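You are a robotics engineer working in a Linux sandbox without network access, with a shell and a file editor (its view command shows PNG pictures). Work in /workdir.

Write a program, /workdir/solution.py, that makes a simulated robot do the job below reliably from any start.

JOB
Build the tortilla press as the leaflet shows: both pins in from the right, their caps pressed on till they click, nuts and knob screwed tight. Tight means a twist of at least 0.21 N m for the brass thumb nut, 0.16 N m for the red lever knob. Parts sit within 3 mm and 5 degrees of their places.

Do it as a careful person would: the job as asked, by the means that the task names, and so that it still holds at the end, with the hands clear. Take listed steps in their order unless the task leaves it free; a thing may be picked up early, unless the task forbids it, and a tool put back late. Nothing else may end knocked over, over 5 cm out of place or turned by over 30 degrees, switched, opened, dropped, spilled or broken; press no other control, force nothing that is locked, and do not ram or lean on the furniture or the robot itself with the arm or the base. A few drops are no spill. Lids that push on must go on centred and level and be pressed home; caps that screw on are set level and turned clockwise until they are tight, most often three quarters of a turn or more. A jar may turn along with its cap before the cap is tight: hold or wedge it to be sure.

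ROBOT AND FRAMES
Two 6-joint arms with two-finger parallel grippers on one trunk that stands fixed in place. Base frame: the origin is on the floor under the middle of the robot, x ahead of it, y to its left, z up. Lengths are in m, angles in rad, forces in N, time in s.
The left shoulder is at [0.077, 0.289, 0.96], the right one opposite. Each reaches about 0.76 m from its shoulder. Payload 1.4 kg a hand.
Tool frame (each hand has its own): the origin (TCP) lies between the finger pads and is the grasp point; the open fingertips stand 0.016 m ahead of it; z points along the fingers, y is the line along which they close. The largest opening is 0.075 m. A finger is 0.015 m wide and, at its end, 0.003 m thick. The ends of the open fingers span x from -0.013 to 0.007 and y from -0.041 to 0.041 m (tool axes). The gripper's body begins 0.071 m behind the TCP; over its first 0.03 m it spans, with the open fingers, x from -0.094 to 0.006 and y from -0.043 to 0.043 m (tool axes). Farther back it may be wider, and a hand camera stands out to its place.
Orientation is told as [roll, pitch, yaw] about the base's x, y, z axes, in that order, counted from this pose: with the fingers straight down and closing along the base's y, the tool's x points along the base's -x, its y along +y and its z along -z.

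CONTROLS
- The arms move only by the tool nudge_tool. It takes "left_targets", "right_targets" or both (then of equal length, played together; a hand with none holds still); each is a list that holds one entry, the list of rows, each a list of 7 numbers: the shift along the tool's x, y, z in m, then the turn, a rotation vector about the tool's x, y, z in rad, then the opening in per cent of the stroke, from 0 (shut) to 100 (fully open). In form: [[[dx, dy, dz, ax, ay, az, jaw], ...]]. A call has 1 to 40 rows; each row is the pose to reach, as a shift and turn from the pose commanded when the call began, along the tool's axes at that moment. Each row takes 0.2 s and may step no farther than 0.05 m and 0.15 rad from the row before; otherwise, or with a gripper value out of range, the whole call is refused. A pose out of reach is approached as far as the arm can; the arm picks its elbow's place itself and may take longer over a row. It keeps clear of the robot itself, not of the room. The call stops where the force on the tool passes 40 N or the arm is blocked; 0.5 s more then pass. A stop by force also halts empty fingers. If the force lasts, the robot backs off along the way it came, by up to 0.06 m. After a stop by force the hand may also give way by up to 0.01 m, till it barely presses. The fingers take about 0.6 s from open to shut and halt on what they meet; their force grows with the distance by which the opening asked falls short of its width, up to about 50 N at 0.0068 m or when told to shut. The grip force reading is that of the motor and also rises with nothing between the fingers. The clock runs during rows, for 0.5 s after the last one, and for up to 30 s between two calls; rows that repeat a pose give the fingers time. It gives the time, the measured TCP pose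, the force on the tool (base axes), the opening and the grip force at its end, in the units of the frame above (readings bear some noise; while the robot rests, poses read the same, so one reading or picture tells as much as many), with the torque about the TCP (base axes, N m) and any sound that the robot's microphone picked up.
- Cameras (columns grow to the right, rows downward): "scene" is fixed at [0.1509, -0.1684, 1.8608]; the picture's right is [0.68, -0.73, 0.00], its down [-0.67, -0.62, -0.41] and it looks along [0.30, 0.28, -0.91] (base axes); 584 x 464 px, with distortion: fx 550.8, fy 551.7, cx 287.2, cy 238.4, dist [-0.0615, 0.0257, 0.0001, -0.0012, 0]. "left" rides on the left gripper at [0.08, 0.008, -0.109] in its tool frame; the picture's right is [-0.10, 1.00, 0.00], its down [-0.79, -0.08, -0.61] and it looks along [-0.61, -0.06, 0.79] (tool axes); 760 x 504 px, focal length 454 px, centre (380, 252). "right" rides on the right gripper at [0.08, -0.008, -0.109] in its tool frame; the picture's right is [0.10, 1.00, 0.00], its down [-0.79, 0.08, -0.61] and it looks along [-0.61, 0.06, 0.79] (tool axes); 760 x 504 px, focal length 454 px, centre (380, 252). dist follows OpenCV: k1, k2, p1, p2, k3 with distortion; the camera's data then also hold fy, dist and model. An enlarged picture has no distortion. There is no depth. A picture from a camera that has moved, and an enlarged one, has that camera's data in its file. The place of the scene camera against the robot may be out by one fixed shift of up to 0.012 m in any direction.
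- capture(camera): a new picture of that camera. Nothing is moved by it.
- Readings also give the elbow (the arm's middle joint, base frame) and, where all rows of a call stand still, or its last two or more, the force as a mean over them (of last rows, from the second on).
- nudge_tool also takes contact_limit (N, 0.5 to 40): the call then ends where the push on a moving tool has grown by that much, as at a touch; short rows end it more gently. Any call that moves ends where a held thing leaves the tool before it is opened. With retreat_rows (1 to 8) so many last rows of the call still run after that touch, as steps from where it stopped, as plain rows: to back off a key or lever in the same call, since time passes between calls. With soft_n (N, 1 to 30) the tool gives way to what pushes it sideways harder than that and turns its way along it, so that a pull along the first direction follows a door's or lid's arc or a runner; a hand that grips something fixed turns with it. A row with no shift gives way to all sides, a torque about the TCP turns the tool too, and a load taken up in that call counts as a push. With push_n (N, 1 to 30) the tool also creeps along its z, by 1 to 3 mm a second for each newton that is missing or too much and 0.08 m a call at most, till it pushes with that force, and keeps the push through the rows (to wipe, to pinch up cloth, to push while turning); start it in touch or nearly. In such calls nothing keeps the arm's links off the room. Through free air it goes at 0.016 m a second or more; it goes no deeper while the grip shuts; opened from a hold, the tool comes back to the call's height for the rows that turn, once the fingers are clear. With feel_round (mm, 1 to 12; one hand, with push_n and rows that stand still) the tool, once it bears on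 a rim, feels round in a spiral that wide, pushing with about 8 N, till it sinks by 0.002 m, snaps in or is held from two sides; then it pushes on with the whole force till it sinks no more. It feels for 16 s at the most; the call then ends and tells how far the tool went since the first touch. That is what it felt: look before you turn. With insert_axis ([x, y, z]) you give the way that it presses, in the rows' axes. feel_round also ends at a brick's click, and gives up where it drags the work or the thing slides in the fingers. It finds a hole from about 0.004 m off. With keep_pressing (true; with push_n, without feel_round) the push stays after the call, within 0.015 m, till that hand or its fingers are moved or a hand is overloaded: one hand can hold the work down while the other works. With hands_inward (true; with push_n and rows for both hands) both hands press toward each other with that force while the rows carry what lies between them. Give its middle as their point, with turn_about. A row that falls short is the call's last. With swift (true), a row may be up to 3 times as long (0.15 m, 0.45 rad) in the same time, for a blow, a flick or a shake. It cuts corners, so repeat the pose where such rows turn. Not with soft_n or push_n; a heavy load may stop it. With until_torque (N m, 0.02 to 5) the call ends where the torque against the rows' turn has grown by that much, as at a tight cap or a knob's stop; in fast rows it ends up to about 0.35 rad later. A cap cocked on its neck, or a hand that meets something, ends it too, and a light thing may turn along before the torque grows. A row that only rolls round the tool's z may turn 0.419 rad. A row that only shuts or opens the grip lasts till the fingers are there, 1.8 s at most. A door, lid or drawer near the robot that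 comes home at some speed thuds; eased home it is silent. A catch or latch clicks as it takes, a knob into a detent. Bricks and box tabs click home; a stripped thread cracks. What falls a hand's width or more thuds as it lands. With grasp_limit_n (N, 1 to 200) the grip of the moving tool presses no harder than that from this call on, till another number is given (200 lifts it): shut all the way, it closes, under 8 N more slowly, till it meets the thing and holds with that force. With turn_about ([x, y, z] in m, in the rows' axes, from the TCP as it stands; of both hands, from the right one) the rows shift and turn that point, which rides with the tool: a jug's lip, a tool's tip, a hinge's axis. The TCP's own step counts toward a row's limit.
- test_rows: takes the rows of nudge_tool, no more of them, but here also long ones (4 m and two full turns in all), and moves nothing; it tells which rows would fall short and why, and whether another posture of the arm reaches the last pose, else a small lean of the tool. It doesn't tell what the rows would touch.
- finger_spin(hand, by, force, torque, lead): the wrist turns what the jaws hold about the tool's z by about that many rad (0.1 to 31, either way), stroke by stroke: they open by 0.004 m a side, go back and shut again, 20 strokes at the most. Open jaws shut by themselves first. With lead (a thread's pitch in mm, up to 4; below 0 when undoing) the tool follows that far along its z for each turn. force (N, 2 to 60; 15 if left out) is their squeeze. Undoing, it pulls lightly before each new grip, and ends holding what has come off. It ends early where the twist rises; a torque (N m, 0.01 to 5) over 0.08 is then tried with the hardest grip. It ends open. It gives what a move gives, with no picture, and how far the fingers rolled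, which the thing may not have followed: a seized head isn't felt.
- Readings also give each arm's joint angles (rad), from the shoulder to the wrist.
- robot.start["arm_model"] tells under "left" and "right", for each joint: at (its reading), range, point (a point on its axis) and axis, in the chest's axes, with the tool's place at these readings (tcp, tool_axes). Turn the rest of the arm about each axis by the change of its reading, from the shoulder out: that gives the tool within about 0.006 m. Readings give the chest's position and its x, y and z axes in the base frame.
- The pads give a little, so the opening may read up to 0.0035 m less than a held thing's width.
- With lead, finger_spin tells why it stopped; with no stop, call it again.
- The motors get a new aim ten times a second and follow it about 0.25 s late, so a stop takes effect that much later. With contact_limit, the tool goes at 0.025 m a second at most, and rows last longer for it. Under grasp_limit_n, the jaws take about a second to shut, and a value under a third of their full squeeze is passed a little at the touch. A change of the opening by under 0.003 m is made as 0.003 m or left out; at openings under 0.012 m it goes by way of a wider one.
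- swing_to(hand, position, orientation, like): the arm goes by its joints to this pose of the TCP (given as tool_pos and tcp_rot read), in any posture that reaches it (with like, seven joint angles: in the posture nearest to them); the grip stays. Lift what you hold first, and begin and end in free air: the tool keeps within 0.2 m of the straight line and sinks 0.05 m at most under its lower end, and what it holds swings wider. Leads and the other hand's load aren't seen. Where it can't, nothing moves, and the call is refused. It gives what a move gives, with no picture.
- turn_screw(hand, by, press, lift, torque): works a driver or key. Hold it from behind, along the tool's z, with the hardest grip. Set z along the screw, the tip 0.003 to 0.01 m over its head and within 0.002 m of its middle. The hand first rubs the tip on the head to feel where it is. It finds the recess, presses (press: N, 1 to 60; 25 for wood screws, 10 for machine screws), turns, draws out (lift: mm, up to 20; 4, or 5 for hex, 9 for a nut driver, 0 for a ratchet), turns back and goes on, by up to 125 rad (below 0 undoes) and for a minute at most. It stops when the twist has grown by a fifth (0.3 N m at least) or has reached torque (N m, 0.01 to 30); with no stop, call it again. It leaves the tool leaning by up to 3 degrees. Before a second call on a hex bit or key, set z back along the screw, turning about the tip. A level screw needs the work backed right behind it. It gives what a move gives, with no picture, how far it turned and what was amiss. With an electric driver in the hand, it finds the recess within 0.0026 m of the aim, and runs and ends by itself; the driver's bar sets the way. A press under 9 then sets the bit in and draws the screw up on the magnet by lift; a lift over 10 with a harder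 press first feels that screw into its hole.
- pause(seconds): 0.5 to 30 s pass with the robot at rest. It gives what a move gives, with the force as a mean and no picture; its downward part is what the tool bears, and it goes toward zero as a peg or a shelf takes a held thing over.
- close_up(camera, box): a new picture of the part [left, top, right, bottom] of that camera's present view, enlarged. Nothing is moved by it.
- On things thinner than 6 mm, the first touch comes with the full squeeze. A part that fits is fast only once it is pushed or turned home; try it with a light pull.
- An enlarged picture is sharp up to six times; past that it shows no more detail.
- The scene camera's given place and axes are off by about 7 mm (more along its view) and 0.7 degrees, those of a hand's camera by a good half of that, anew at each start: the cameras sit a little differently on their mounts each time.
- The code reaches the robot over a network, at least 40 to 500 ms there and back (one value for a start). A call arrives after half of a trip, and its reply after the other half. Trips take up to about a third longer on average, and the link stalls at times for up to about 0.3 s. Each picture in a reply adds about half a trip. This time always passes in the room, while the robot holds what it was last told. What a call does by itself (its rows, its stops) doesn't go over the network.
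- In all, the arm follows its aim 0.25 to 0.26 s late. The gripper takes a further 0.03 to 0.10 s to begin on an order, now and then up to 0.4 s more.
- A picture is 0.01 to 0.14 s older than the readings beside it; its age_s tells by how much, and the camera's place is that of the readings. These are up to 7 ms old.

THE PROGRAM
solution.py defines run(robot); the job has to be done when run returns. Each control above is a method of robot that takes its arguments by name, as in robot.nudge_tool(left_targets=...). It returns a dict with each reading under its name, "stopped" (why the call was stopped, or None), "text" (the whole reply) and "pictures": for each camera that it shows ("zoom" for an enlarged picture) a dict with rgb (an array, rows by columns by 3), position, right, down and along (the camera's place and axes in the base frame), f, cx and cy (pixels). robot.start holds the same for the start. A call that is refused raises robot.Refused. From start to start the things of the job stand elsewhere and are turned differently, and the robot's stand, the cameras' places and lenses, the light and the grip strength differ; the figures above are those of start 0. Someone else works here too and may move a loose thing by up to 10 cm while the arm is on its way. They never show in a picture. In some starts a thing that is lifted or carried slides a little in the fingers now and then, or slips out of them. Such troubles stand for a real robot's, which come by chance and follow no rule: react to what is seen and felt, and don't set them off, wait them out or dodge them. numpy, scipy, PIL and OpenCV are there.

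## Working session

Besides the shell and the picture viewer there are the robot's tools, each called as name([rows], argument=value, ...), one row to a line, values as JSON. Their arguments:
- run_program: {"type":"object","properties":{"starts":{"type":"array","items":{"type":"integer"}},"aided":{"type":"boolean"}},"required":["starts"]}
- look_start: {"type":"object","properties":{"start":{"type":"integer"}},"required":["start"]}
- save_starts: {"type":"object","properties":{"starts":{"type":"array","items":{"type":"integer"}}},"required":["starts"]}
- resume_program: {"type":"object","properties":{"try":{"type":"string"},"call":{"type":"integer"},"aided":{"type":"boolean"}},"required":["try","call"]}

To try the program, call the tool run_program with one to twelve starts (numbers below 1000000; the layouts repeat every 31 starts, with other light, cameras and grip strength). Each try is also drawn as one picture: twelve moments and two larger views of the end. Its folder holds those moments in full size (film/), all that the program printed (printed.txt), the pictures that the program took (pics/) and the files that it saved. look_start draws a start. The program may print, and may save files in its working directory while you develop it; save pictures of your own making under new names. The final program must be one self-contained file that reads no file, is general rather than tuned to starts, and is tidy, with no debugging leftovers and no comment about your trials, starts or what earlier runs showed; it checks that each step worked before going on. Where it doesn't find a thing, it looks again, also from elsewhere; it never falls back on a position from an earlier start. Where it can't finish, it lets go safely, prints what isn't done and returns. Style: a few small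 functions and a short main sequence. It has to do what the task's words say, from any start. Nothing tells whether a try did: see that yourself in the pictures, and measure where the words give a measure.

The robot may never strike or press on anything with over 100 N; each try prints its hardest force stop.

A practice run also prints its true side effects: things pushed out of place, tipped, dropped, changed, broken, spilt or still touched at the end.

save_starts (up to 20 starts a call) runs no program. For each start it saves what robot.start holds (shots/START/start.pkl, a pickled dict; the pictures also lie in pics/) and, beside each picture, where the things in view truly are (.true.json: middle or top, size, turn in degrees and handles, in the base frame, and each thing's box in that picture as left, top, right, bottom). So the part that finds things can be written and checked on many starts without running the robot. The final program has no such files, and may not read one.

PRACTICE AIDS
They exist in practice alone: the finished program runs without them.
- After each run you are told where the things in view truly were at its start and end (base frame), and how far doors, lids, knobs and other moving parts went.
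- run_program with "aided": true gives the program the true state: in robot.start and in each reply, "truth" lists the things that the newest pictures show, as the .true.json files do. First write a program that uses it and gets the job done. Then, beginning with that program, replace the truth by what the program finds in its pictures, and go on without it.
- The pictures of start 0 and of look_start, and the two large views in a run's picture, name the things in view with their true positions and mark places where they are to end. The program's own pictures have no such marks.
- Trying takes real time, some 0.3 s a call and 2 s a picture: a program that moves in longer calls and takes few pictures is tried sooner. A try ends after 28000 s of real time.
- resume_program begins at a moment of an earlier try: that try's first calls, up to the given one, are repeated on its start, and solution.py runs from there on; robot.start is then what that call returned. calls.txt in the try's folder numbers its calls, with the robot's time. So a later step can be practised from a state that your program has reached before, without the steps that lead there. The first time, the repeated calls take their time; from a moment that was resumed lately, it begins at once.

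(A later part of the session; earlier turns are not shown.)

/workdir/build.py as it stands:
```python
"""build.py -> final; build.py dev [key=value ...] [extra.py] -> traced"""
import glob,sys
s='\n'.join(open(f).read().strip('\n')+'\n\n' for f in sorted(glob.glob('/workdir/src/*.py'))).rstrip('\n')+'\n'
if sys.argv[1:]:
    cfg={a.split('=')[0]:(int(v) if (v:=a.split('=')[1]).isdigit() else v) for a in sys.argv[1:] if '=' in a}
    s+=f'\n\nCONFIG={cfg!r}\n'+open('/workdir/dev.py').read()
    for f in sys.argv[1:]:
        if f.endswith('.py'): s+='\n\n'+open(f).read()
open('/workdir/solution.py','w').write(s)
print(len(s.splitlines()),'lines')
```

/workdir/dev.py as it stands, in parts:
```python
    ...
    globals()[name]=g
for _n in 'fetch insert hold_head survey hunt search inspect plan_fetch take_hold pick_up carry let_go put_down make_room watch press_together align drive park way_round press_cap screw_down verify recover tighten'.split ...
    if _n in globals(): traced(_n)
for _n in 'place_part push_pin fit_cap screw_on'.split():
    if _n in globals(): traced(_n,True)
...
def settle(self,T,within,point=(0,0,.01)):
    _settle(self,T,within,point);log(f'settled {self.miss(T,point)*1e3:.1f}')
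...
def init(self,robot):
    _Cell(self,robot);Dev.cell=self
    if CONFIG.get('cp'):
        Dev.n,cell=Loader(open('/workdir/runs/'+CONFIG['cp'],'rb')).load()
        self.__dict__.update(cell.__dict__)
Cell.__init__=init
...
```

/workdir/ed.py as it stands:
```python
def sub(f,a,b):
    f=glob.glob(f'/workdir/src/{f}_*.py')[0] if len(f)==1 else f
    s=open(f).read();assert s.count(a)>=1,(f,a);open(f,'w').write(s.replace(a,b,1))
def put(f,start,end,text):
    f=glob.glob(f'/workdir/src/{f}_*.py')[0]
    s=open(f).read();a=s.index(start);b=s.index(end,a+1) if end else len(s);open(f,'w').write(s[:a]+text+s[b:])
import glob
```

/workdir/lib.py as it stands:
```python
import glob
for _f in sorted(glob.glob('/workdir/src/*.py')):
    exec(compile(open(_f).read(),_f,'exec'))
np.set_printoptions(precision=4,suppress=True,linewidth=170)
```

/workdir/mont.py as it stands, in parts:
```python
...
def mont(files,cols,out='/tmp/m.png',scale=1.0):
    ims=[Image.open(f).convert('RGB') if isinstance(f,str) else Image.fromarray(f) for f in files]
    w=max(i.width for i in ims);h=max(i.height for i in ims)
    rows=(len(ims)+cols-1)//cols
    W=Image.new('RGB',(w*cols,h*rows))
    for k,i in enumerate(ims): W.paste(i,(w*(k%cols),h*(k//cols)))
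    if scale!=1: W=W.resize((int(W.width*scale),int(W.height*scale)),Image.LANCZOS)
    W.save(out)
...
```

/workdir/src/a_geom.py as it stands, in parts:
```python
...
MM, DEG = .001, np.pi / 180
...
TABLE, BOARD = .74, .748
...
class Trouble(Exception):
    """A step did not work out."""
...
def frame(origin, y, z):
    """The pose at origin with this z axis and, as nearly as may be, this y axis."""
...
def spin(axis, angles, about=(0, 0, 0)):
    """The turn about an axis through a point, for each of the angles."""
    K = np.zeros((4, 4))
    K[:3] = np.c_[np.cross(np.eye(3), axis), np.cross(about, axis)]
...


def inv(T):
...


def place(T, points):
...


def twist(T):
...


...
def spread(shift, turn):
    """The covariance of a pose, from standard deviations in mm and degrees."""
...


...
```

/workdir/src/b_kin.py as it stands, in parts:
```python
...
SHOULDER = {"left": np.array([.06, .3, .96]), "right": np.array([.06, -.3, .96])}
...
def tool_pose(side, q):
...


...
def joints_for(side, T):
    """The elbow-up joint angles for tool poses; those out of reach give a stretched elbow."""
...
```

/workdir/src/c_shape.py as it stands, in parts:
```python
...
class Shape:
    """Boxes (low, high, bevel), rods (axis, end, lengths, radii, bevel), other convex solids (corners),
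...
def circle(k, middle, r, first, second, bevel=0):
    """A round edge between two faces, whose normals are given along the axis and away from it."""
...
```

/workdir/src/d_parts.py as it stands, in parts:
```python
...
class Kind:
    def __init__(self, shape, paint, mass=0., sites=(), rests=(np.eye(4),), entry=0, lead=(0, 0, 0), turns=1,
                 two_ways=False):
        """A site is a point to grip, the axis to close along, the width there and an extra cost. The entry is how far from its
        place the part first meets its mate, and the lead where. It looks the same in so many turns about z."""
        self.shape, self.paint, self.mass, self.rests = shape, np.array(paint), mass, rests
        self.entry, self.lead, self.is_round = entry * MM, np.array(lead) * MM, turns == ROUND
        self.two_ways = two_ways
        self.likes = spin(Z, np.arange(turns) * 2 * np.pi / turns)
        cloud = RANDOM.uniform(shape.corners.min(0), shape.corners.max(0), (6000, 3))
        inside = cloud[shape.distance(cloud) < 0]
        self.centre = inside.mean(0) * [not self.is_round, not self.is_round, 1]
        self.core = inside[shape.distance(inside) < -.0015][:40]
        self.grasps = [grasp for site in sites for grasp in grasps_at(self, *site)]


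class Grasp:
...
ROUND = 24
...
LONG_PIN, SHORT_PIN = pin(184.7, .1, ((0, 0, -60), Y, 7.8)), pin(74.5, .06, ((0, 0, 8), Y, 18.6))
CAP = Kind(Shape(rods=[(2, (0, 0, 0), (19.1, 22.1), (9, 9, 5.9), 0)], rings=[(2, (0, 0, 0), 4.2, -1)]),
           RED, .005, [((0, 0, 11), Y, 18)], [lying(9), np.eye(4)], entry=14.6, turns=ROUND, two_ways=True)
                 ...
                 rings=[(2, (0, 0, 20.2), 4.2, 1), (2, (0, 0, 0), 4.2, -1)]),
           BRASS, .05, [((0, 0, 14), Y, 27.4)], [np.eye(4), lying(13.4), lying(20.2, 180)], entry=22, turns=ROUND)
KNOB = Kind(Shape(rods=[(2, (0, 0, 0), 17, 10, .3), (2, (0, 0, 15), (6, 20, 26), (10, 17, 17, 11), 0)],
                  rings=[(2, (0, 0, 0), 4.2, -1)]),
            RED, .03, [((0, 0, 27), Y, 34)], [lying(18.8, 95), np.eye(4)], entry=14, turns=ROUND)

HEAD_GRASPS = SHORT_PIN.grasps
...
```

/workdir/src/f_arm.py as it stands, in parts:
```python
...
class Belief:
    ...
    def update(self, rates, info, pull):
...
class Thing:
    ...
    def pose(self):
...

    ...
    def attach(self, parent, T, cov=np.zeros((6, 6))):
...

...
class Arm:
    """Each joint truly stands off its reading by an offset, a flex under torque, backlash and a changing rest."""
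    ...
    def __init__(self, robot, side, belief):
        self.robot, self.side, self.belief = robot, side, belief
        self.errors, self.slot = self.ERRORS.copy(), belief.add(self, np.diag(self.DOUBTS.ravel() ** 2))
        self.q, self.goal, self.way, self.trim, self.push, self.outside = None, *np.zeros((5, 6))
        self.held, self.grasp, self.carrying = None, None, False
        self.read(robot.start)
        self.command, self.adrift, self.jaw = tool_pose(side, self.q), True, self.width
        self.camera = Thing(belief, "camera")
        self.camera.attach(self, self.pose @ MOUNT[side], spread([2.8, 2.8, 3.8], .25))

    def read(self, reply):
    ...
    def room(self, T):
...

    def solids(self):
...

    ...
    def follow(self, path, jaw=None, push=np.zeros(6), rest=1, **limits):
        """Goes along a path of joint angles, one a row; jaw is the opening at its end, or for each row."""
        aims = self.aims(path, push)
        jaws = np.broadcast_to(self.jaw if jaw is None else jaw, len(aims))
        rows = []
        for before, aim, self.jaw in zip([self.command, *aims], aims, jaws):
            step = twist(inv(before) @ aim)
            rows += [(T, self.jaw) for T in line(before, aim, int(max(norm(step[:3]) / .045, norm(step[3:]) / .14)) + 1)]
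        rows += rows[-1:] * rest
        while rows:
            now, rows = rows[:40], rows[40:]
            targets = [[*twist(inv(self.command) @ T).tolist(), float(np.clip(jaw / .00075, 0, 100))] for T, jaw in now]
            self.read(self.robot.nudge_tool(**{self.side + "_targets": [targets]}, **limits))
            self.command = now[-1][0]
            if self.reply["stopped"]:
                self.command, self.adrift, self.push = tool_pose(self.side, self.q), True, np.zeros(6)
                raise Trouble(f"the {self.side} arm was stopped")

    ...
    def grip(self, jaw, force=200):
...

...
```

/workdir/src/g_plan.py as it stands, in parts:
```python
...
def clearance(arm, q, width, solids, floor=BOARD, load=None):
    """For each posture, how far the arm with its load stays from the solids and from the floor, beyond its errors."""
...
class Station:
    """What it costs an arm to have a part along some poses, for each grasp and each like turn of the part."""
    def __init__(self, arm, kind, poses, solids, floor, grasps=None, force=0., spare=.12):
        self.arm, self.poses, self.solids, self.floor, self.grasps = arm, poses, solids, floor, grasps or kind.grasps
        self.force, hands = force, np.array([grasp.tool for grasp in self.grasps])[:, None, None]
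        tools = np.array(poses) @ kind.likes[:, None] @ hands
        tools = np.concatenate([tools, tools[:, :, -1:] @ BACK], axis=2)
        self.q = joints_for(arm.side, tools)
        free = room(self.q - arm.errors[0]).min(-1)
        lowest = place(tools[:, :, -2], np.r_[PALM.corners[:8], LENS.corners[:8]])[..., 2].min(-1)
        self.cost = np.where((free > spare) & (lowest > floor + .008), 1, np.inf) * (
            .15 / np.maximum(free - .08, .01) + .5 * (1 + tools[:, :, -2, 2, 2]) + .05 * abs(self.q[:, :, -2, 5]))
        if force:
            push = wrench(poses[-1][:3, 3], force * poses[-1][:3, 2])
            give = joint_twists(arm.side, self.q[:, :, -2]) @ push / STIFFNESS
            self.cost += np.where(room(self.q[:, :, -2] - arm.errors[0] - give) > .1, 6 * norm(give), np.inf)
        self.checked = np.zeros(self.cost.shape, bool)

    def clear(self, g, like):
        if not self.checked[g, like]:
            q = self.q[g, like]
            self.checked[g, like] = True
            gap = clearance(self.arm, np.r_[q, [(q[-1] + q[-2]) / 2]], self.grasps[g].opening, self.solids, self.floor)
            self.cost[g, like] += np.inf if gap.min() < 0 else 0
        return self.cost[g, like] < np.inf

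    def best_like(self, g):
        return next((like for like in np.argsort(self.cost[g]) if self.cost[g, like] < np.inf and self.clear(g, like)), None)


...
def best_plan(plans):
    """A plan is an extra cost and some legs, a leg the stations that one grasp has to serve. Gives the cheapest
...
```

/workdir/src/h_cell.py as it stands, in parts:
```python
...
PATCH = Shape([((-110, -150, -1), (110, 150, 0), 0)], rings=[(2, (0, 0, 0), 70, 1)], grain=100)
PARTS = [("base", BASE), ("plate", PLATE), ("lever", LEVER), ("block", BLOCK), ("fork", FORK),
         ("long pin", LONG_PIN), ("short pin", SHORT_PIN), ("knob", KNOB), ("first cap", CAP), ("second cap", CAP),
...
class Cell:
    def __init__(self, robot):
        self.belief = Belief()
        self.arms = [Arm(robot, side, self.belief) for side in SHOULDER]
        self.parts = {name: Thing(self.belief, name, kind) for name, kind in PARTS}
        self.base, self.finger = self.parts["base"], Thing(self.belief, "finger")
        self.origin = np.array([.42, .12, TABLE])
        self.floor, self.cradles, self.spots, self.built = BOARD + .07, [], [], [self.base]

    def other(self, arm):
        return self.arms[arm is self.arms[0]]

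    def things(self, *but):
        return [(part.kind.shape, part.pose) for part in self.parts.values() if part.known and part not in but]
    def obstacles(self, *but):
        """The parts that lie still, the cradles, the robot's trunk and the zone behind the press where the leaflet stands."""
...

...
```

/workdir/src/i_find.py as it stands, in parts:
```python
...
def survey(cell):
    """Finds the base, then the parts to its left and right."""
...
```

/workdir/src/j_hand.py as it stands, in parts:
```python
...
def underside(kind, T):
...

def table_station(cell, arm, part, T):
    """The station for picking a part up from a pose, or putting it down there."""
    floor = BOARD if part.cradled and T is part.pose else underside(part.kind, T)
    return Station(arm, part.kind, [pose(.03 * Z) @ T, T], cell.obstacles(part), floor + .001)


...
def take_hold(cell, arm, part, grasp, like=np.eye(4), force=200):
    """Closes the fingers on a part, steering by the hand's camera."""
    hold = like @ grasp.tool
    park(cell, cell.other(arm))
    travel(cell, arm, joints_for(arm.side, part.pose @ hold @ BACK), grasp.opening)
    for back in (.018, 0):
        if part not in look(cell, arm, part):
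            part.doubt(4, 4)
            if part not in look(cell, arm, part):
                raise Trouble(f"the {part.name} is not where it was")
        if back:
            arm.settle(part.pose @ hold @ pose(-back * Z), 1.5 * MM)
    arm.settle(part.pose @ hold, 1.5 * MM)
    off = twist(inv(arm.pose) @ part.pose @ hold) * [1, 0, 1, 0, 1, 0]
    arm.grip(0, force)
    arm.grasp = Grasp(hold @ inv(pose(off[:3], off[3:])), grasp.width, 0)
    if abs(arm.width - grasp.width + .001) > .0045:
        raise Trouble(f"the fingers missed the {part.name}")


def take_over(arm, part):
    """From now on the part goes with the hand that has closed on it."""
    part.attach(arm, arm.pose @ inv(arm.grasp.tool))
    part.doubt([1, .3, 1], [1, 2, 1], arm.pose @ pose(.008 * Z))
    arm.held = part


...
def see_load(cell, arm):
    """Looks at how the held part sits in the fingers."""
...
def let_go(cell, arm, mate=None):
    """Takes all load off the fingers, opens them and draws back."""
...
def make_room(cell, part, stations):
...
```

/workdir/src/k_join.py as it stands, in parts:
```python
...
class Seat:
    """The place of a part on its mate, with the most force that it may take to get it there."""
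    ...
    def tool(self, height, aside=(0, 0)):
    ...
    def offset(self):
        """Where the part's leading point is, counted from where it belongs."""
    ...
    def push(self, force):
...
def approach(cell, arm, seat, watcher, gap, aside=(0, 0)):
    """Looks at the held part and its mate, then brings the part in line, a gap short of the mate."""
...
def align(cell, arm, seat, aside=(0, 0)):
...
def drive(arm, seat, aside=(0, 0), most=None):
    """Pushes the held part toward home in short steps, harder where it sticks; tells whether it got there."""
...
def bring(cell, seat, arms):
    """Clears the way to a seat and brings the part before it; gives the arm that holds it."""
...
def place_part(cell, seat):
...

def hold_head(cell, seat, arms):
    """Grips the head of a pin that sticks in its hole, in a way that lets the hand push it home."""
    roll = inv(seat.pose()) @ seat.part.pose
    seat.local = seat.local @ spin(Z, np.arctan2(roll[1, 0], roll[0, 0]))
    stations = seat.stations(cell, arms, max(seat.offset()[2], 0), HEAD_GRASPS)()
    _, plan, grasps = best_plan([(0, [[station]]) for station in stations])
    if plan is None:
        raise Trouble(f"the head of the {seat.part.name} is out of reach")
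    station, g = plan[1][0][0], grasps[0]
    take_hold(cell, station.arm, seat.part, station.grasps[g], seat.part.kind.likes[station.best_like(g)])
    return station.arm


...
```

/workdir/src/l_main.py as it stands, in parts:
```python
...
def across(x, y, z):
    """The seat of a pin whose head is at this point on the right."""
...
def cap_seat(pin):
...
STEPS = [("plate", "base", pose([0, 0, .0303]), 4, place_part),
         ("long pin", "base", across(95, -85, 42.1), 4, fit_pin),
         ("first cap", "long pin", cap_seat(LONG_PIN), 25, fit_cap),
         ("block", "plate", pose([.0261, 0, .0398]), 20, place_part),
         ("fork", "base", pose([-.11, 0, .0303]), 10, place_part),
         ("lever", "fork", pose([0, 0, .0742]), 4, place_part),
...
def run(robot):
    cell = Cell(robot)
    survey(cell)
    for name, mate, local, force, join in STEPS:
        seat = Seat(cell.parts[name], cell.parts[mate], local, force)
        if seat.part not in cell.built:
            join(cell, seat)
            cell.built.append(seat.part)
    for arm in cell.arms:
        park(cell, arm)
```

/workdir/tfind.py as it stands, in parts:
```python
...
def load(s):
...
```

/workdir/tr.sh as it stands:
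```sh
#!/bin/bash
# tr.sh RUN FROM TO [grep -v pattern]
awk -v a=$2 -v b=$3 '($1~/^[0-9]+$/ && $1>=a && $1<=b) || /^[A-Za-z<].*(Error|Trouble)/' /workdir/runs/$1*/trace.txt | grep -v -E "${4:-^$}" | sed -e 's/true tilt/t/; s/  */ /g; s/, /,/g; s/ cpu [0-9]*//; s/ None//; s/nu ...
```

View /tmp/m.png

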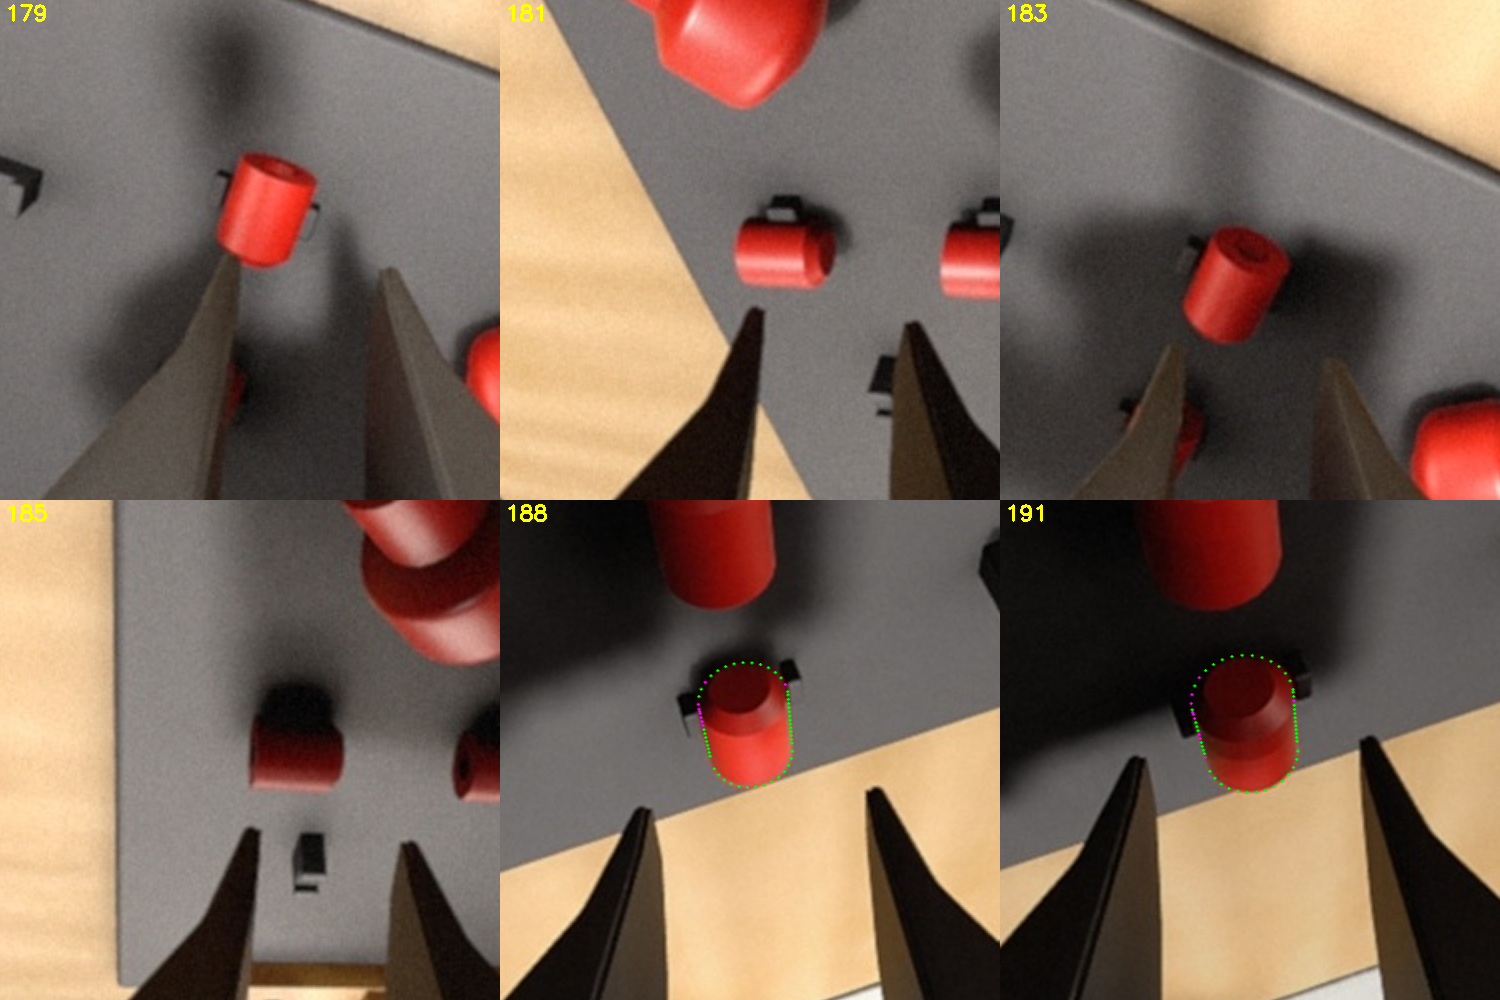

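```bash
cd /workdir; cat ov.py mont.py; cat > /tmp/chock.py <<'E'
from ov import *
from mont import mont
import pickle,sys
run=glob.glob('/workdir/runs/015*')[0];looks=pickle.load(open(run+'/looks.pkl','rb'))
h,a,b,z0,z1=map(float,sys.argv[1:6])
S=Shape([((-9,a,z0),(-9+h,b,z1),0),((-9,-b,z0),(-9+h,-a,z1),0)])
ims=[]
for n in (179,181,183,185,188,191):
    l=[l for l in looks if l['n']==n and l['name']=='first cap'][-1]
    T=l['fit'];F=frame(T[:3,3],np.cross(T[:3,2],Z),T[:3,2]*[1,1,0])
    F[:3,3]+=place(T,[0,0,.011])-place(F,[0,0,.011])
    im=cv2.imread(f'{run}/p{n}.jpg');im=np.uint8(255*(im/255.)**.55)
    P=lambda p:(lambda c:c[:,:2]/c[:,2:]*l['f']+l['c'])(place(inv(l['camera'])@F,np.atleast_2d(p)))
    c=P([0,0,.011])[0].astype(int);k=5;o=c-50
    im=cv2.resize(im[o[1]:o[1]+100,o[0]:o[0]+100],None,fx=k,fy=k,interpolation=cv2.INTER_CUBIC)
    for p in (P(S.at)-o+.5)*k: cv2.circle(im,tuple(np.int32(p)),1,(0,255,0),-1)
    for p in (P(S.corners)-o+.5)*k: cv2.circle(im,tuple(np.int32(p)),2,(0,255,255),-1)
    ims.append(im[...,::-1].copy())
mont(ims,3)
E
cp /tmp/chock.py chock.py; python chock.py 4 8 11.5 7 15
```

```text
from lib import *
def overlay(pic,items,solids=(),scale=2,crop=None,at=None):
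    im=cv2.resize(pic.rgb,None,fx=scale,fy=scale,interpolation=cv2.INTER_CUBIC);U=[]
    for S,T in items:
        e=Edges(pic,S,T,[s for s in list(solids)+list(items) if s[1] is not T]);U.append(e.pixels)
        for u,v in zip((e.pixels+.5)*scale-.5,pic.edge_score(e.pixels,e.tangents,2)): cv2.circle(im,(int(u[0]*16),int(u[1]*16)),14,(0,255,0) if v>.35 else (255,0,255),-1,cv2.LINE_AA,4)
    if crop:
        c=U[0].mean(0) if at is None and len(U[0]) else pic.project(place(inv(pic.camera),at if at is not None else items[0][1][:3,3]))
        c=np.clip((c*scale).astype(int),crop,np.array(im.shape[1::-1])-crop);im=im[c[1]-crop:c[1]+crop,c[0]-crop:c[0]+crop]
    return im
import sys
from PIL import Image
def mont(files,cols,out='/tmp/m.png',scale=1.0):
    ims=[Image.open(f).convert('RGB') if isinstance(f,str) else Image.fromarray(f) for f in files]
    w=max(i.width for i in ims);h=max(i.height for i in ims)
    rows=(len(ims)+cols-1)//cols
    W=Image.new('RGB',(w*cols,h*rows))
    for k,i in enumerate(ims): W.paste(i,(w*(k%cols),h*(k//cols)))
    if scale!=1: W=W.resize((int(W.width*scale),int(W.height*scale)),Image.LANCZOS)
    W.save(out)
if __name__=='__main__':
    mont(sys.argv[3:],int(sys.argv[1]),scale=float(sys.argv[2]))
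```

View /tmp/m.png

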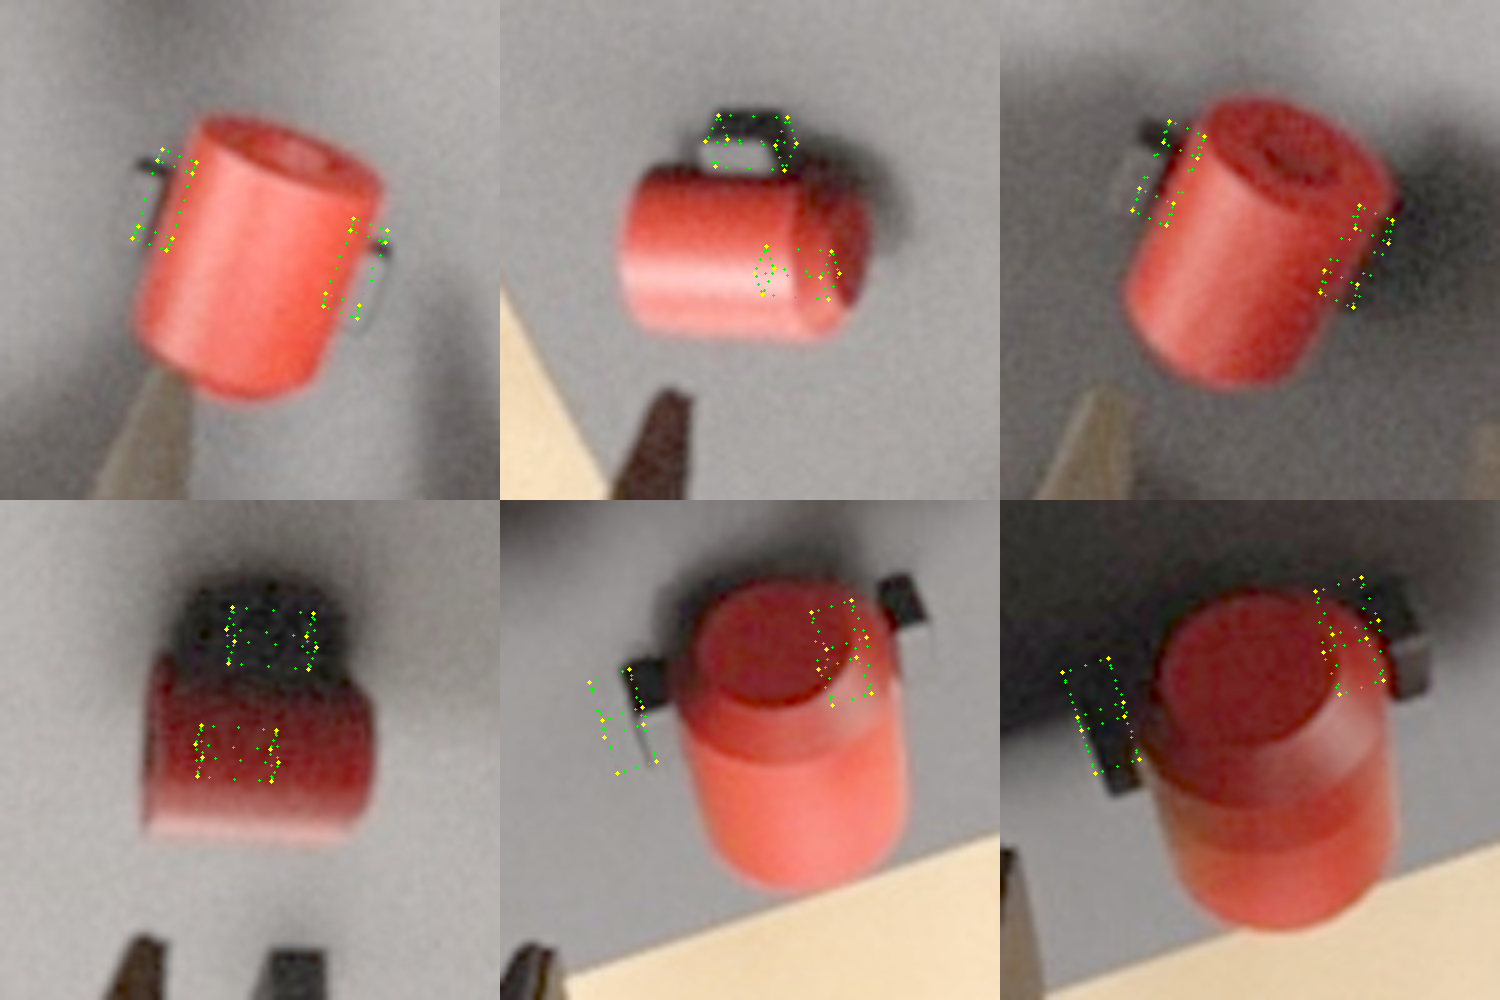

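```bash
cd /workdir; W=260 ./tr.sh 015 250 260; python - <<'E'
import pickle,glob,numpy as np
np.set_printoptions(precision=4,suppress=True,linewidth=170)
c=pickle.load(open(glob.glob('runs/015*')[0]+'/calls.pkl','rb'))
for n,name,k,r in c:
    if n>=243:
        s='left' if 'left_targets' in k else 'right'
        print(n,s,np.array(k[s+'_targets'][0][-1][:6]),r['left_tool_pos'],r['right_tool_pos'],r['stopped'])
print(c[-1][3]['text'])
E
W=200 ./tr.sh 015 65 173 'see . base|see . plate|\. . 2 w' | head -90
```

```text
 250 452.0 . l 3 w16.6 g55.8 F[-1.7,27.0,-0.6] T[0.5,-0.06,0.06] 
 251 453.3 . r 3 w17.7 g56.4 F[-3.1,-26.0,-0.3] T[-0.31,-0.02,-0.08] 
 252 454.7 . l 3 w16.6 g56.2 F[-0.6,4.0,1.3] T[0.09,-0.01,-0.08] STOP stopped in row 3 (left hand): the arm was blocked; the commanded pose is now the measured one stops so far: 1 stopped in row 3 (left hand): the arm was blocked; the commanded pose is now the
 252 454.7 < press_together TROUBLE the left arm was stopped
 252 454.7 Traceback (most recent call last):
<run_path>.Trouble: the left arm was stopped
 252 454.7 == checkpoint end
243 right [-0.0089 -0.001   0.0023 -0.0042 -0.035  -0.0191] [0.5546, 0.2045, 0.801] [0.5406, 0.0181, 0.7883] None
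244 left [-0.0092 -0.0007  0.0036  0.0054 -0.0424  0.0035] [0.554, 0.2022, 0.8011] [0.5406, 0.0181, 0.7883] None
245 right [-0.0088 -0.001   0.0024 -0.0046 -0.0349 -0.0194] [0.554, 0.2022, 0.8012] [0.5404, 0.019, 0.7888] None
246 left [-0.0098 -0.0006  0.0043  0.0056 -0.0427  0.004 ] [0.5541, 0.2004, 0.8012] [0.5405, 0.019, 0.7889] None
247 right [-0.0089 -0.001   0.0025 -0.0054 -0.0351 -0.0206] [0.5541, 0.2004, 0.8012] [0.5402, 0.02, 0.7893] None
248 left [-0.0094 -0.0006  0.004   0.0059 -0.043   0.0047] [0.5538, 0.1991, 0.8018] [0.5402, 0.0199, 0.7893] None
249 right [-0.0086 -0.0009  0.0025 -0.0054 -0.0337 -0.0203] [0.5538, 0.1992, 0.8018] [0.5404, 0.0208, 0.7898] None
250 left [-0.0088 -0.0007  0.0037  0.0061 -0.0416  0.0042] [0.5535, 0.1978, 0.8022] [0.5404, 0.0207, 0.7897] None
251 right [-0.0085 -0.0009  0.0025 -0.0059 -0.0336 -0.0207] [0.5535, 0.1979, 0.8023] [0.5402, 0.0214, 0.7908] None
252 left [-0.0088 -0.0007  0.0038  0.0064 -0.0419  0.0042] [0.5553, 0.2082, 0.8011] [0.5419, 0.0126, 0.7863] stopped in row 3 (left hand): the arm was blocked; the commanded pose is now the measured one
time: 454.7
left_tool_pos: [0.5553, 0.2082, 0.8011]
left_tcp_rot: [0.316, -0.485, -1.744]
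left_contact_force: [-0.6, 4.0, 1.3]
left_wrist_torque: [0.09, -0.01, -0.08]
left_grip_width: 0.0166
left_gripper_force: 56.2
left_joint angles: [0.106, 0.78, 0.0, 1.51, 0.531, 1.089, -1.478]
left_elbow: [0.264, 0.2781, 1.1479]
right_tool_pos: [0.5419, 0.0126, 0.7863]
right_tcp_rot: [-0.302, -0.745, 1.688]
right_contact_force: [-0.4, -2.0, 1.9]
right_wrist_torque: [-0.27, -0.03, -0.03]
right_grip_width: 0.0177
right_gripper_force: 56.7
right_joint angles: [0.483, 0.946, 0.0, 1.368, 0.197, 1.051, -0.911]
right_elbow: [0.267, -0.1908, 1.1139]
left joints allow a turn about the tool's z of: [0.524, -3.665]
chest position: [0.0001, 0.0, 0.9601]
chest axes: [[1.0, 0.0, 0.0001], [0.0, 1.0, 0.0], [-0.0001, 0.0, 1.0]]
stops so far: 1
stopped in row 3 (left hand): the arm was blocked; the commanded pose is now the measured one
 65 149.1 . l 5 w55.9 g0.1 F[0.5,-0.2,-0.8] T[-0.01,-0.02,0.0] 
 65 149.1 == checkpoint place_part
 65 149.1 > place_part seat of long pin
 65 149.1 > make_room long pin
 65 149.1 > fetch long pin [station(left),station(right)]
 65 149.1 > inspect long pin
 65 149.1 > park left
 66 155.3 . l 27 w55.9 g0.0 F[0.75,0.25,0.56] T[-0.03,-0.03,-0.01] 
 67 159.4 . r 16 w75.0 g0.2 F[1.11,1.73,-0.16] T[0.01,0.03,0.04] 
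 68 159.4 > way_round right long pin
 68 159.4 < way_round 2.135
 68 159.4 see r long pin n318 sh0.75 m0.49 [4.1 3.6 2.0] [ 0.6 -2.9 0.0] err[ 2.0 -1.3 -7.1] t 90 yaw 0.0
 69 165.7 . r 24 w75.0 g0.2 F[-0.92,0.17,0.1] T[-0.02,0.02,0.03] 
 70 165.7 > way_round right long pin
 70 165.7 < way_round 1.309
 70 165.7 see r long pin n305 sh0.71 m0.50 [-7.8 -0.4 -2.7] [ 0.5 -1.7 -0.0] err[ 2.1 0.4 -2.1] t 90 yaw 0.0
 70 165.7 < inspect True
 70 165.7 > plan_fetch long pin [station(left),station(right)]
 70 165.7 < plan_fetch [station(right),station(right),]
 70 165.7 > pick_up long pin station(right)
 70 165.7 > take_hold right long pin
 70 165.7 > park left
 71 169.6 . r 14 w24.2 g0.1 F[0.03,0.12,0.41] T[0.02,0.0,-0.01] 
 72 169.6 see r long pin n272 sh0.64 m0.36 [ 0.2 2.4 -1.3] [-0.3 0.1 0.0] err[ 2.1 1.6 -2.4] t 90 yaw 0.0
 73 171.2 . r 3 w24.2 g0.1 F[0.1,-0.6,0.7] T[0.0,0.03,-0.02] 
 73 171.2 settled 1.1
 74 171.2 see r long pin n278 sh0.67 m0.39 [-0.4 1.2 -1.2] [-0.4 -0.1 0.0] err[ 2.0 2.1 -2.3] t 90 yaw 0.0
 75 172.7 . r 2 w24.2 g0.1 F[-0.8,-0.2,0.0] T[-0.01,0.02,0.01] 
 76 173.8 . r 2 w23.9 g0.1 F[1.2,0.7,0.4] T[0.03,0.0,-0.03] 
 77 174.9 . r 2 w24.2 g0.1 F[-0.3,0.6,-1.3] T[0.04,0.02,-0.01] 
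 77 174.9 settled 1.0
 78 176.4 . r 4 {'grasp_limit_n': 200} w7.4 g56.4 F[-1.48,-0.49,0.01] T[0.01,-0.02,0.02] 
 79 178.1 . r 5 w7.4 g55.8 F[0.6,0.5,-1.7] T[0.02,-0.01,-0.04] 
 79 178.1 < fetch station(right)
 79 178.1 > carry station(right)
 80 178.1 see r long pin n98 sh0.72 m0.56 [0.1 0.1 0.4] [-0.4 1.4 -0.0] err[0.2 3.0 1.1] t 90 yaw 1.0
 81 184.5 . r 26 w7.4 g56.0 F[-1.21,-0.41,-0.69] T[-0.03,0.01,0.01] 
 81 184.5 < carry
 81 184.5 > insert right seat of long pin
 81 184.5 > align right seat of long pin
 81 184.5 > watch right seat of long pin 0
 82 192.8 . l 33 w55.9 g0.0 F[-1.09,0.14,0.12] T[0.03,0.04,0.0] 
 82 192.8 < watch left offset [ 0.1 2.4 123.0] turn [ 0.6 -0.7 0.3]
 83 192.8 see r long pin n95 sh0.71 m0.53 [ 5.8 -1.5 -3.6] [ 1.0 3.4 -0.0] err[ 2.5 7.5 -2.2] t 87 yaw -178.0
 84 192.8 see l long pin n214 sh0.73 m0.53 [-1.4 -3.6 1.0] [0.4 0.7 0.0] err[-0.9 8.0 -1.8] t 87 yaw -178.0
 85 194.6 . r 2 w7.4 g55.6 F[-1.5,-0.2,-1.0] T[0.03,-0.04,0.02] 
 86 195.7 . r 2 w7.4 g55.6 F[0.5,-0.4,-0.7] T[-0.02,0.01,0.0] 
 87 196.8 . r 2 w7.4 g56.2 F[-0.8,-0.2,-0.8] T[-0.03,0.0,-0.01] 
 87 196.8 settled 0.8
 87 196.8 > watch right seat of long pin 1
 88 200.9 . l 12 w55.9 g0.0 F[1.44,-0.04,-0.33] T[0.01,-0.01,0.02] 
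 88 200.9 < watch left offset [ 0.2 0.7 109.9] turn [ 0.1 -0.0 0.1]
 89 200.9 see r long pin n94 sh0.72 m0.51 [ 1.3 -0.3 -0.7] [ 0.2 0.3 -0.0] err[-0.0 7.7 -1.8] t 91 yaw 174.0
 90 200.9 see l long pin n155 sh0.75 m0.63 [-1.6 0.5 0.7] [-0.5 -0.6 -0.0] err[-1.0 7.2 -1.7] t 91 yaw 174.0
 91 202.7 . r 2 w7.4 g55.6 F[-0.6,-1.3,-0.7] T[0.01,-0.01,0.03] 
 92 203.8 . r 2 w7.4 g56.2 F[0.2,0.1,-1.5] T[-0.01,0.01,0.0] 
 92 203.8 settled 0.7
 93 203.8 see r long pin n95 sh0.71 m0.50 [ 0.6 -0.2 -0.3] [ 0.1 0.1 -0.0] err[-1.0 8.0 -1.3] t 91 yaw 174.0
 94 203.8 see l long pin n151 sh0.76 m0.62 [-0.7 0.2 0.2] [-0.1 -0.2 -0.0] err[-1.0 7.9 -1.0] t 91 yaw 174.0
 95 205.6 . r 2 w7.4 g55.8 F[-0.9,-1.5,-0.4] T[0.01,0.01,0.01] 
 95 205.6 settled 1.1
 95 205.6 < align offset [ -0.5 -0.5 103.1] turn [-0.1 -0.3 -0.2]
 95 205.6 > drive right seat of long pin
 96 206.7 . r 2 w7.4 g55.7 F[-1.0,-0.3,-1.4] T[0.01,0.01,-0.03] 
 97 207.8 . r 2 w7.4 g55.9 F[0.1,-1.8,-0.9] T[-0.02,0.01,0.04] 
 98 208.9 . r 2 w7.4 g55.5 F[-1.3,-0.6,-0.6] T[0.04,0.01,-0.02] 
 99 210.0 . r 2 w7.4 g55.7 F[-1.2,0.2,0.3] T[-0.01,-0.03,0.0] 
 100 211.1 . r 2 w7.4 g56.0 F[-1.7,-0.1,-1.5] T[-0.04,0.02,-0.04] 
 101 212.2 . r 2 w7.4 g55.8 F[-0.4,-1.8,-0.9] T[-0.01,0.0,0.02] 
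 102 213.3 . r 2 w7.4 g56.1 F[-0.7,-0.4,-0.7] T[0.0,0.04,0.0] 
 103 214.4 . r 2 w7.4 g56.1 F[-1.9,-1.0,-0.3] T[-0.01,-0.02,0.02] 
 104 215.6 . r 2 w7.4 g55.9 F[-1.4,-2.1,-0.7] T[-0.04,0.0,-0.04] 
 105 216.6 . r 2 w7.4 g56.1 F[-1.9,-0.5,-1.4] T[0.03,0.03,0.03] 
 106 217.7 . r 2 w7.4 g56.0 F[-0.9,-1.2,-1.1] T[-0.01,-0.02,0.04] 
 107 218.8 . r 2 w7.4 g56.2 F[-1.7,-1.7,-1.7] T[0.02,0.03,0.0] 
 108 219.8 . r 2 w7.4 g55.7 F[-1.0,-2.5,-0.4] T[0.01,0.0,-0.01] 
 109 220.9 . r 2 w7.4 g55.8 F[-1.5,-0.6,-1.0] T[0.03,0.01,0.05] 
 110 222.0 . r 2 w7.4 g56.0 F[-0.3,-2.1,-2.6] T[0.0,-0.03,-0.04] 
 111 223.1 . r 2 w7.4 g55.7 F[-2.0,-3.3,-1.6] T[0.17,-0.04,0.05] 
 112 224.1 . r 2 w7.4 g55.4 F[-1.3,-2.8,-2.0] T[0.12,0.0,0.03] 
 113 225.2 . r 2 w7.4 g55.8 F[-0.7,-2.6,-2.8] T[-0.06,0.0,-0.06] 
 114 226.3 . r 2 w7.4 g55.6 F[-1.6,-2.7,-1.2] T[-0.02,-0.05,-0.03] 
 115 227.5 . r 2 w7.4 g55.6 F[-1.7,-5.0,-0.5] T[0.26,-0.08,0.12] 
 116 228.6 . r 2 w7.4 g55.8 F[0.9,-1.0,-2.2] T[-0.08,0.02,-0.02] 
 117 229.7 . r 2 w7.4 g55.9 F[-0.7,-2.4,-1.1] T[-0.01,-0.04,-0.03] 
 118 230.8 . r 2 w7.4 g56.1 F[-1.8,-1.3,0.6] T[-0.03,-0.03,0.0] 
 119 231.9 . r 2 w7.4 g55.7 F[-1.94,-1.7,-1.23] T[-0.01,0.03,-0.02] 
 120 233.0 . r 2 w7.4 g55.6 F[0.3,0.6,-1.4] T[-0.01,0.0,0.02] 
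 120 233.0 < drive True offset [ 0.9 -0.2 -2.2] turn [0.2 0.2 0.1]
 121 233.0 NOT r plate n32 sh0.68 m0.28 [ 0.0 -0.2 -0.1] [-0.0 -0.0 0.0] err[-4.7 5.4 0.2] t 0 yaw -94.0
```

```bash
cd /workdir; ls runs | tail -3; cat > /tmp/e.py <<'E'
from ed import *
# stops release both arms
sub('f','''        self.command, self.adrift, self.jaw = tool_pose(side, self.q), True, self.width
''','''        self.command, self.adrift, self.jaw, self.partner = tool_pose(side, self.q), True, self.width, None
''')
sub('f','''                self.command, self.adrift, self.push = tool_pose(self.side, self.q), True, np.zeros(6)
                raise''','''                self.partner.read(self.reply)
                for arm in (self, self.partner):
                    arm.command, arm.adrift, arm.push = tool_pose(arm.side, arm.q), True, np.zeros(6)
                raise''')
sub('h','''        self.arms = [Arm(robot, side, self.belief) for side in SHOULDER]
''','''        self.arms = left, right = [Arm(robot, side, self.belief) for side in SHOULDER]
        left.partner, right.partner = right, left
''')
sub('h','''    def other(self, arm):
        return self.arms[arm is self.arms[0]]

''','')
import glob,re
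for f in glob.glob('src/*.py'):
    s=open(f).read();s=re.sub(r'(cell|self)\.other\((\w+)\)',r'\2.partner',s);open(f,'w').write(s)
sub('j','''    floor = BOARD if part.cradled and T is part.pose else underside(part.kind, T)
    return Station(arm, part.kind, [pose(.03 * Z) @ T, T], cell.obstacles(part), floor + .001)''',
'''    chocks = .0035 * (part.kind is CAP and part.cradled and T is part.pose)
    return Station(arm, part.kind, [pose(.03 * Z) @ T, T], cell.obstacles(part), underside(part.kind, T) + max(chocks, .001))''')
put('j','    arm.settle(part.pose @ hold, 1.5 * MM)\n','def take_over','''    for raised in (0, .002):
        arm.settle(pose(raised * Z) @ part.pose @ hold, 1.2 * MM)
        off = twist(inv(arm.pose) @ part.pose @ hold) * [1, 0, 1, 0, 1, 0]
        arm.grasp = Grasp(hold @ inv(pose(off[:3], off[3:])), grasp.width, 0)
        arm.grip(0, force)
        if abs(arm.width - grasp.width + .001) < .0025:
            return
        arm.grip(grasp.opening)
    raise Trouble(f"the fingers missed the {part.name}")


''')
sub('d','''turns=1,
                 two_ways=False):''','''turns=1,
                 two_ways=False, torque=0.):''')
sub('d','self.two_ways = two_ways','self.two_ways, self.torque = two_ways, torque')
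sub('d','entry=22, turns=ROUND)','entry=22, turns=ROUND, torque=.21)')
sub('d','entry=14, turns=ROUND)','entry=14, turns=ROUND, torque=.16)')
sub('g','''        self.checked = np.zeros(self.cost.shape, bool)

''','''        self.checked = np.zeros(self.cost.shape, bool)
        if force and kind.torque:
            self.favour_long_strokes()

    def favour_long_strokes(self):
        for g, like in np.argwhere(self.cost < np.inf):
            self.clear(g, like)
        steps = np.cumprod([np.roll(self.cost, k, axis=1) < np.inf for k in range(ROUND)], axis=0).sum(0) - 1
        self.cost = np.where(steps >= 3, self.cost / 4 + 25 / np.maximum(steps, 1), np.inf)

''')
put('k','def hold_head',None,'''def regrasp(cell, seat, arms, force=200):
    """Grips a part that sticks in its seat, in a way that lets the hand get it home; a pin by its head."""
    kind, roll = seat.part.kind, inv(seat.pose()) @ seat.part.pose
    seat.local = seat.local @ spin(Z, np.arctan2(roll[1, 0], roll[0, 0]) * kind.is_round)
    stations = seat.stations(cell, arms, max(seat.offset()[2], 0), HEAD_GRASPS if kind is LONG_PIN else None)()
    _, plan, grasps = best_plan([(0, [[station]]) for station in stations])
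    if plan is None:
        raise Trouble(f"the {seat.part.name} is out of reach")
    station, g = plan[1][0][0], grasps[0]
    take_hold(cell, station.arm, seat.part, station.grasps[g], kind.likes[station.best_like(g)], force)
    return station.arm


def push_pin(cell, seat):
    arm = regrasp(cell, seat, cell.arms)
    take_over(arm, seat.part)
    see_load(cell, arm)
    drive(arm, seat)
    let_go(cell, arm, seat.mate)


def fit_pin(cell, seat):
    """The long pin is carried by its shaft, where it balances, and gripped anew for the second half of its way."""
    place_part(cell, Seat(seat.part, seat.mate, seat.local, seat.force, .085 * (seat.part.kind is LONG_PIN)))
    if seat.offset()[2] > .002:
        push_pin(cell, seat)


def press_together(arm, seat):
    """Presses the cap on ever harder, with the other hand pushing back on the pin; tells whether it clicked."""
    brace, stay = arm.partner, arm.partner.joints
    for force in range(3, seat.force + 3, 3):
        brace.follow([stay] * 2, push=-seat.push(force))
        arm.follow([joints_for(arm.side, seat.tool(seat.offset()[2] - MM))] * 2, push=seat.push(force))
        if clicked := "snap" in arm.reply["text"] + brace.reply["text"]:
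            break
    for force in range(force - 4, -4, -4):
        for hand, way in ((arm, 1), (brace, -1)):
            hand.follow([hand.joints], push=seat.push(way * max(force, 0)))
    return clicked


def fit_cap(cell, seat):
    pin = Seat(seat.mate, seat.mate.parent, seat.mate.local, seat.force)
    arm = cell.arms[int(cell.base.pose[1, 1] < 0)]
    make_room(cell, pin.part, pin.stations(cell, [arm.partner], 0, HEAD_GRASPS))
    bring(cell, seat, [arm])
    align(cell, arm, seat)
    regrasp(cell, pin, [arm.partner])
    approach(cell, arm, seat, None, .003)
    drive(arm, seat, most=3)
    press_together(arm, seat)
    let_go(cell, arm, seat.mate)
    let_go(cell, arm.partner)


def free_turn(cell, arm, seat, T, way):
    """The postures of a hand that turns round the seat's axis from a pose on, as far as they are free."""
    axis = seat.pose()
    q = joints_for(arm.side, spin(axis[:3, 2], way * np.arange(40) * .1, axis[:3, 3]) @ T)
    gaps = clearance(arm, q, arm.grasp.width + .008, cell.obstacles(seat.part) + arm.partner.solids()).min(1)
    free = (room(q - arm.errors[0]) > .12) & (gaps > min(gaps[0], 0) - MM)
    return q[:np.argmin(np.r_[True, free[1:], False])]


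def screw_on(cell, seat):
    arm = bring(cell, seat, cell.arms)
    align(cell, arm, seat)
    drive(arm, seat)
    see_load(cell, arm)
''')
put('l','         ("lever"','def run','''         ("first nut", "base", pose([-.11, .068, .0423]), 3, screw_on),
         ("second nut", "base", pose([-.11, -.068, .0423]), 3, screw_on),
         ("lever", "fork", pose([0, 0, .0742]), 4, place_part),
         ("short pin", "fork", across(0, -30, 75.5), 4, fit_pin),
         ("second cap", "short pin", cap_seat(SHORT_PIN), 27, fit_cap),
         ("knob", "lever", pose([.2287, 0, .0121]), 3, screw_on)]


''')
sub('l','cap_seat(LONG_PIN), 25','cap_seat(LONG_PIN), 27')
sub('l','''            cell.built.append(seat.part)
''','''            cell.built.append(seat.part)
            roll = inv(seat.pose()) @ seat.part.pose
            seat.local = seat.local @ spin(Z, np.arctan2(roll[1, 0], roll[0, 0]) * seat.part.kind.is_round)
            seat.part.attach(seat.mate, seat.pose(), spread(.5, .3))
''')
sub('dev.py',"'fetch insert hold_head","'fetch insert regrasp")
sub('dev.py',"'place_part push_pin fit_cap screw_on'","'place_part push_pin fit_cap screw_on drive'") if 0 else None
sub('dev.py',"        self.__dict__.update(cell.__dict__)","        self.__dict__.update(cell.__dict__);self.arms[0].partner,self.arms[1].partner=self.arms[::-1]")
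E
python /tmp/e.py 2>&1 || PYTHONPATH=$PYTHONPATH:/workdir python /tmp/e.py; cat > exp_a.py <<'E'
def experiment(robot):
    cell=Cell(robot);survey(cell)
    name,mate,local,force,_=STEPS[1]
    seat=Seat(cell.parts[name],cell.parts[mate],local,force);push_pin(cell,seat);cell.built.append(seat.part)
    cell.parts['plate'].attach(cell.base,cell.base.pose@STEPS[0][2],spread(.5,.3))
    for name, mate, local, force, join in STEPS[2:6]:
        seat = Seat(cell.parts[name], cell.parts[mate], local, force)
        join(cell, seat)
        if join is screw_on: break
        cell.built.append(seat.part)
        roll = inv(seat.pose()) @ seat.part.pose
        seat.local = seat.local @ spin(Z, np.arctan2(roll[1, 0], roll[0, 0]) * seat.part.kind.is_round)
        seat.part.attach(seat.mate, seat.pose(), spread(.5, .3))
E
python build.py dev cp=$(basename runs/015*)/cp_124.pkl exp_a.py; grep -n "other(" src/*.py; head -3 runs/015*/calls.txt; sed -n 123,126p runs/015*/calls.txt | cut -c1-150
```

```text
013_start4
014_start4
015_start4
1787 lines
1 0.8 s swing_to
2 6.5 s nudge_tool
3 7.4 s swing_to
123 236.0 s nudge_tool
124 237.7 s nudge_tool
125 246.5 s nudge_tool
126 252.1 s nudge_tool
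```

resume_program(try="015_start4", call=124, aided=true)

```text
start 4: the program ran to its end; ended at 725 s after 268 calls; force stops 0; side effects: none; picture: runs/016_start4/film.png
truly, at the start (base frame, m): press base middle [0.449, 0.118, 0.772], turned -94.0 degrees; pressing plate middle [0.494, 0.352, 0.774], turned -91.0 degrees; pressure block middle [0.336, 0.36, 0.759], turned 8.0 degrees; lever fork middle [0.587, -0.125, 0.795], turned -90.0 degrees; press lever middle [0.454, 0.493, 0.768], turned -91.0 degrees; long pin middle [0.465, -0.131, 0.764], turned 0.0 degrees; short pin middle [0.405, -0.071, 0.764], turned 0.0 degrees; red pin cap middle [0.404, -0.16, 0.757], turned 180.0 degrees; red pin cap middle [0.404, -0.215, 0.757], turned 180.0 degrees; brass thumb nut middle [0.306, -0.034, 0.758], turned -144.0 degrees; brass thumb nut middle [0.331, -0.094, 0.758], turned -147.0 degrees; red lever knob middle [0.327, -0.205, 0.765], turned 45.0 degrees; blue prep board middle [0.451, 0.398, 0.744], turned -91.0 degrees; black prep board middle [0.45, -0.13, 0.752], turned -90.0 degrees
truly, at the end (base frame, m): press base middle [0.449, 0.118, 0.772], turned -94.0 degrees; pressing plate middle [0.471, 0.118, 0.796], turned -94.0 degrees; pressure block middle [0.484, 0.117, 0.821], turned -95.0 degrees; lever fork middle [0.347, 0.125, 0.817], turned -94.0 degrees; press lever middle [0.454, 0.493, 0.768], turned -91.0 degrees; long pin middle [0.552, 0.11, 0.781], turned 176.0 degrees; short pin middle [0.405, -0.071, 0.764], turned 0.0 degrees; red pin cap middle [0.404, -0.16, 0.757], turned 180.0 degrees; red pin cap middle [0.56, 0.209, 0.781], turned 176.0 degrees; brass thumb nut middle [0.306, -0.034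, 0.758], turned -144.0 degrees; brass thumb nut middle [0.331, -0.094, 0.758], turned -147.0 degrees; red lever knob middle [0.325, -0.203, 0.765], turned 104.0 degrees; blue prep board middle [0.451, 0.398, 0.744], turned -91.0 degrees; red peg middle [0.36, -0.715, 0.748], turned -6.0 degrees; green peg middle [0.365, -0.77, 0.748], turned 5.0 degrees; striped tortilla cloth middle [0.63, 0.658, 0.758], its own corners [[0.736, 0.622, 0.744], [0.685, 0.702, 0.747], [0.582, 0.631, 0.748], [0.668, 0.654, 0.762]], 19% lying open
ld(cell, arm, part, station.grasps[g], kind.likes[station.best_like(g)])
    ~~~~~~~~~^^^^^^^^^^^^^^^^^^^^^^^^^^^^^^^^^^^^^^^^^^^^^^^^^^^^^^^^^^^^^^^^^^^^^^
  File "solution.py", line 1730, in g
    try: r=f(*a,**k)
           ~^^^^^^^^
  File "solution.py", line 1303, in take_hold
    travel(cell, arm, joints_for(arm.side, part.pose @ hold @ BACK), grasp.opening)
    ~~~~~~^^^^^^^^^^^^^^^^^^^^^^^^^^^^^^^^^^^^^^^^^^^^^^^^^^^^^^^^^^^^^^^^^^^^^^^^^
  File "solution.py", line 1047, in travel
    raise Trouble(f"no free way for the {arm.side} arm")
<run_path>.Trouble: no free way for the left arm

calls 392 time 725.2 cpu 49
```

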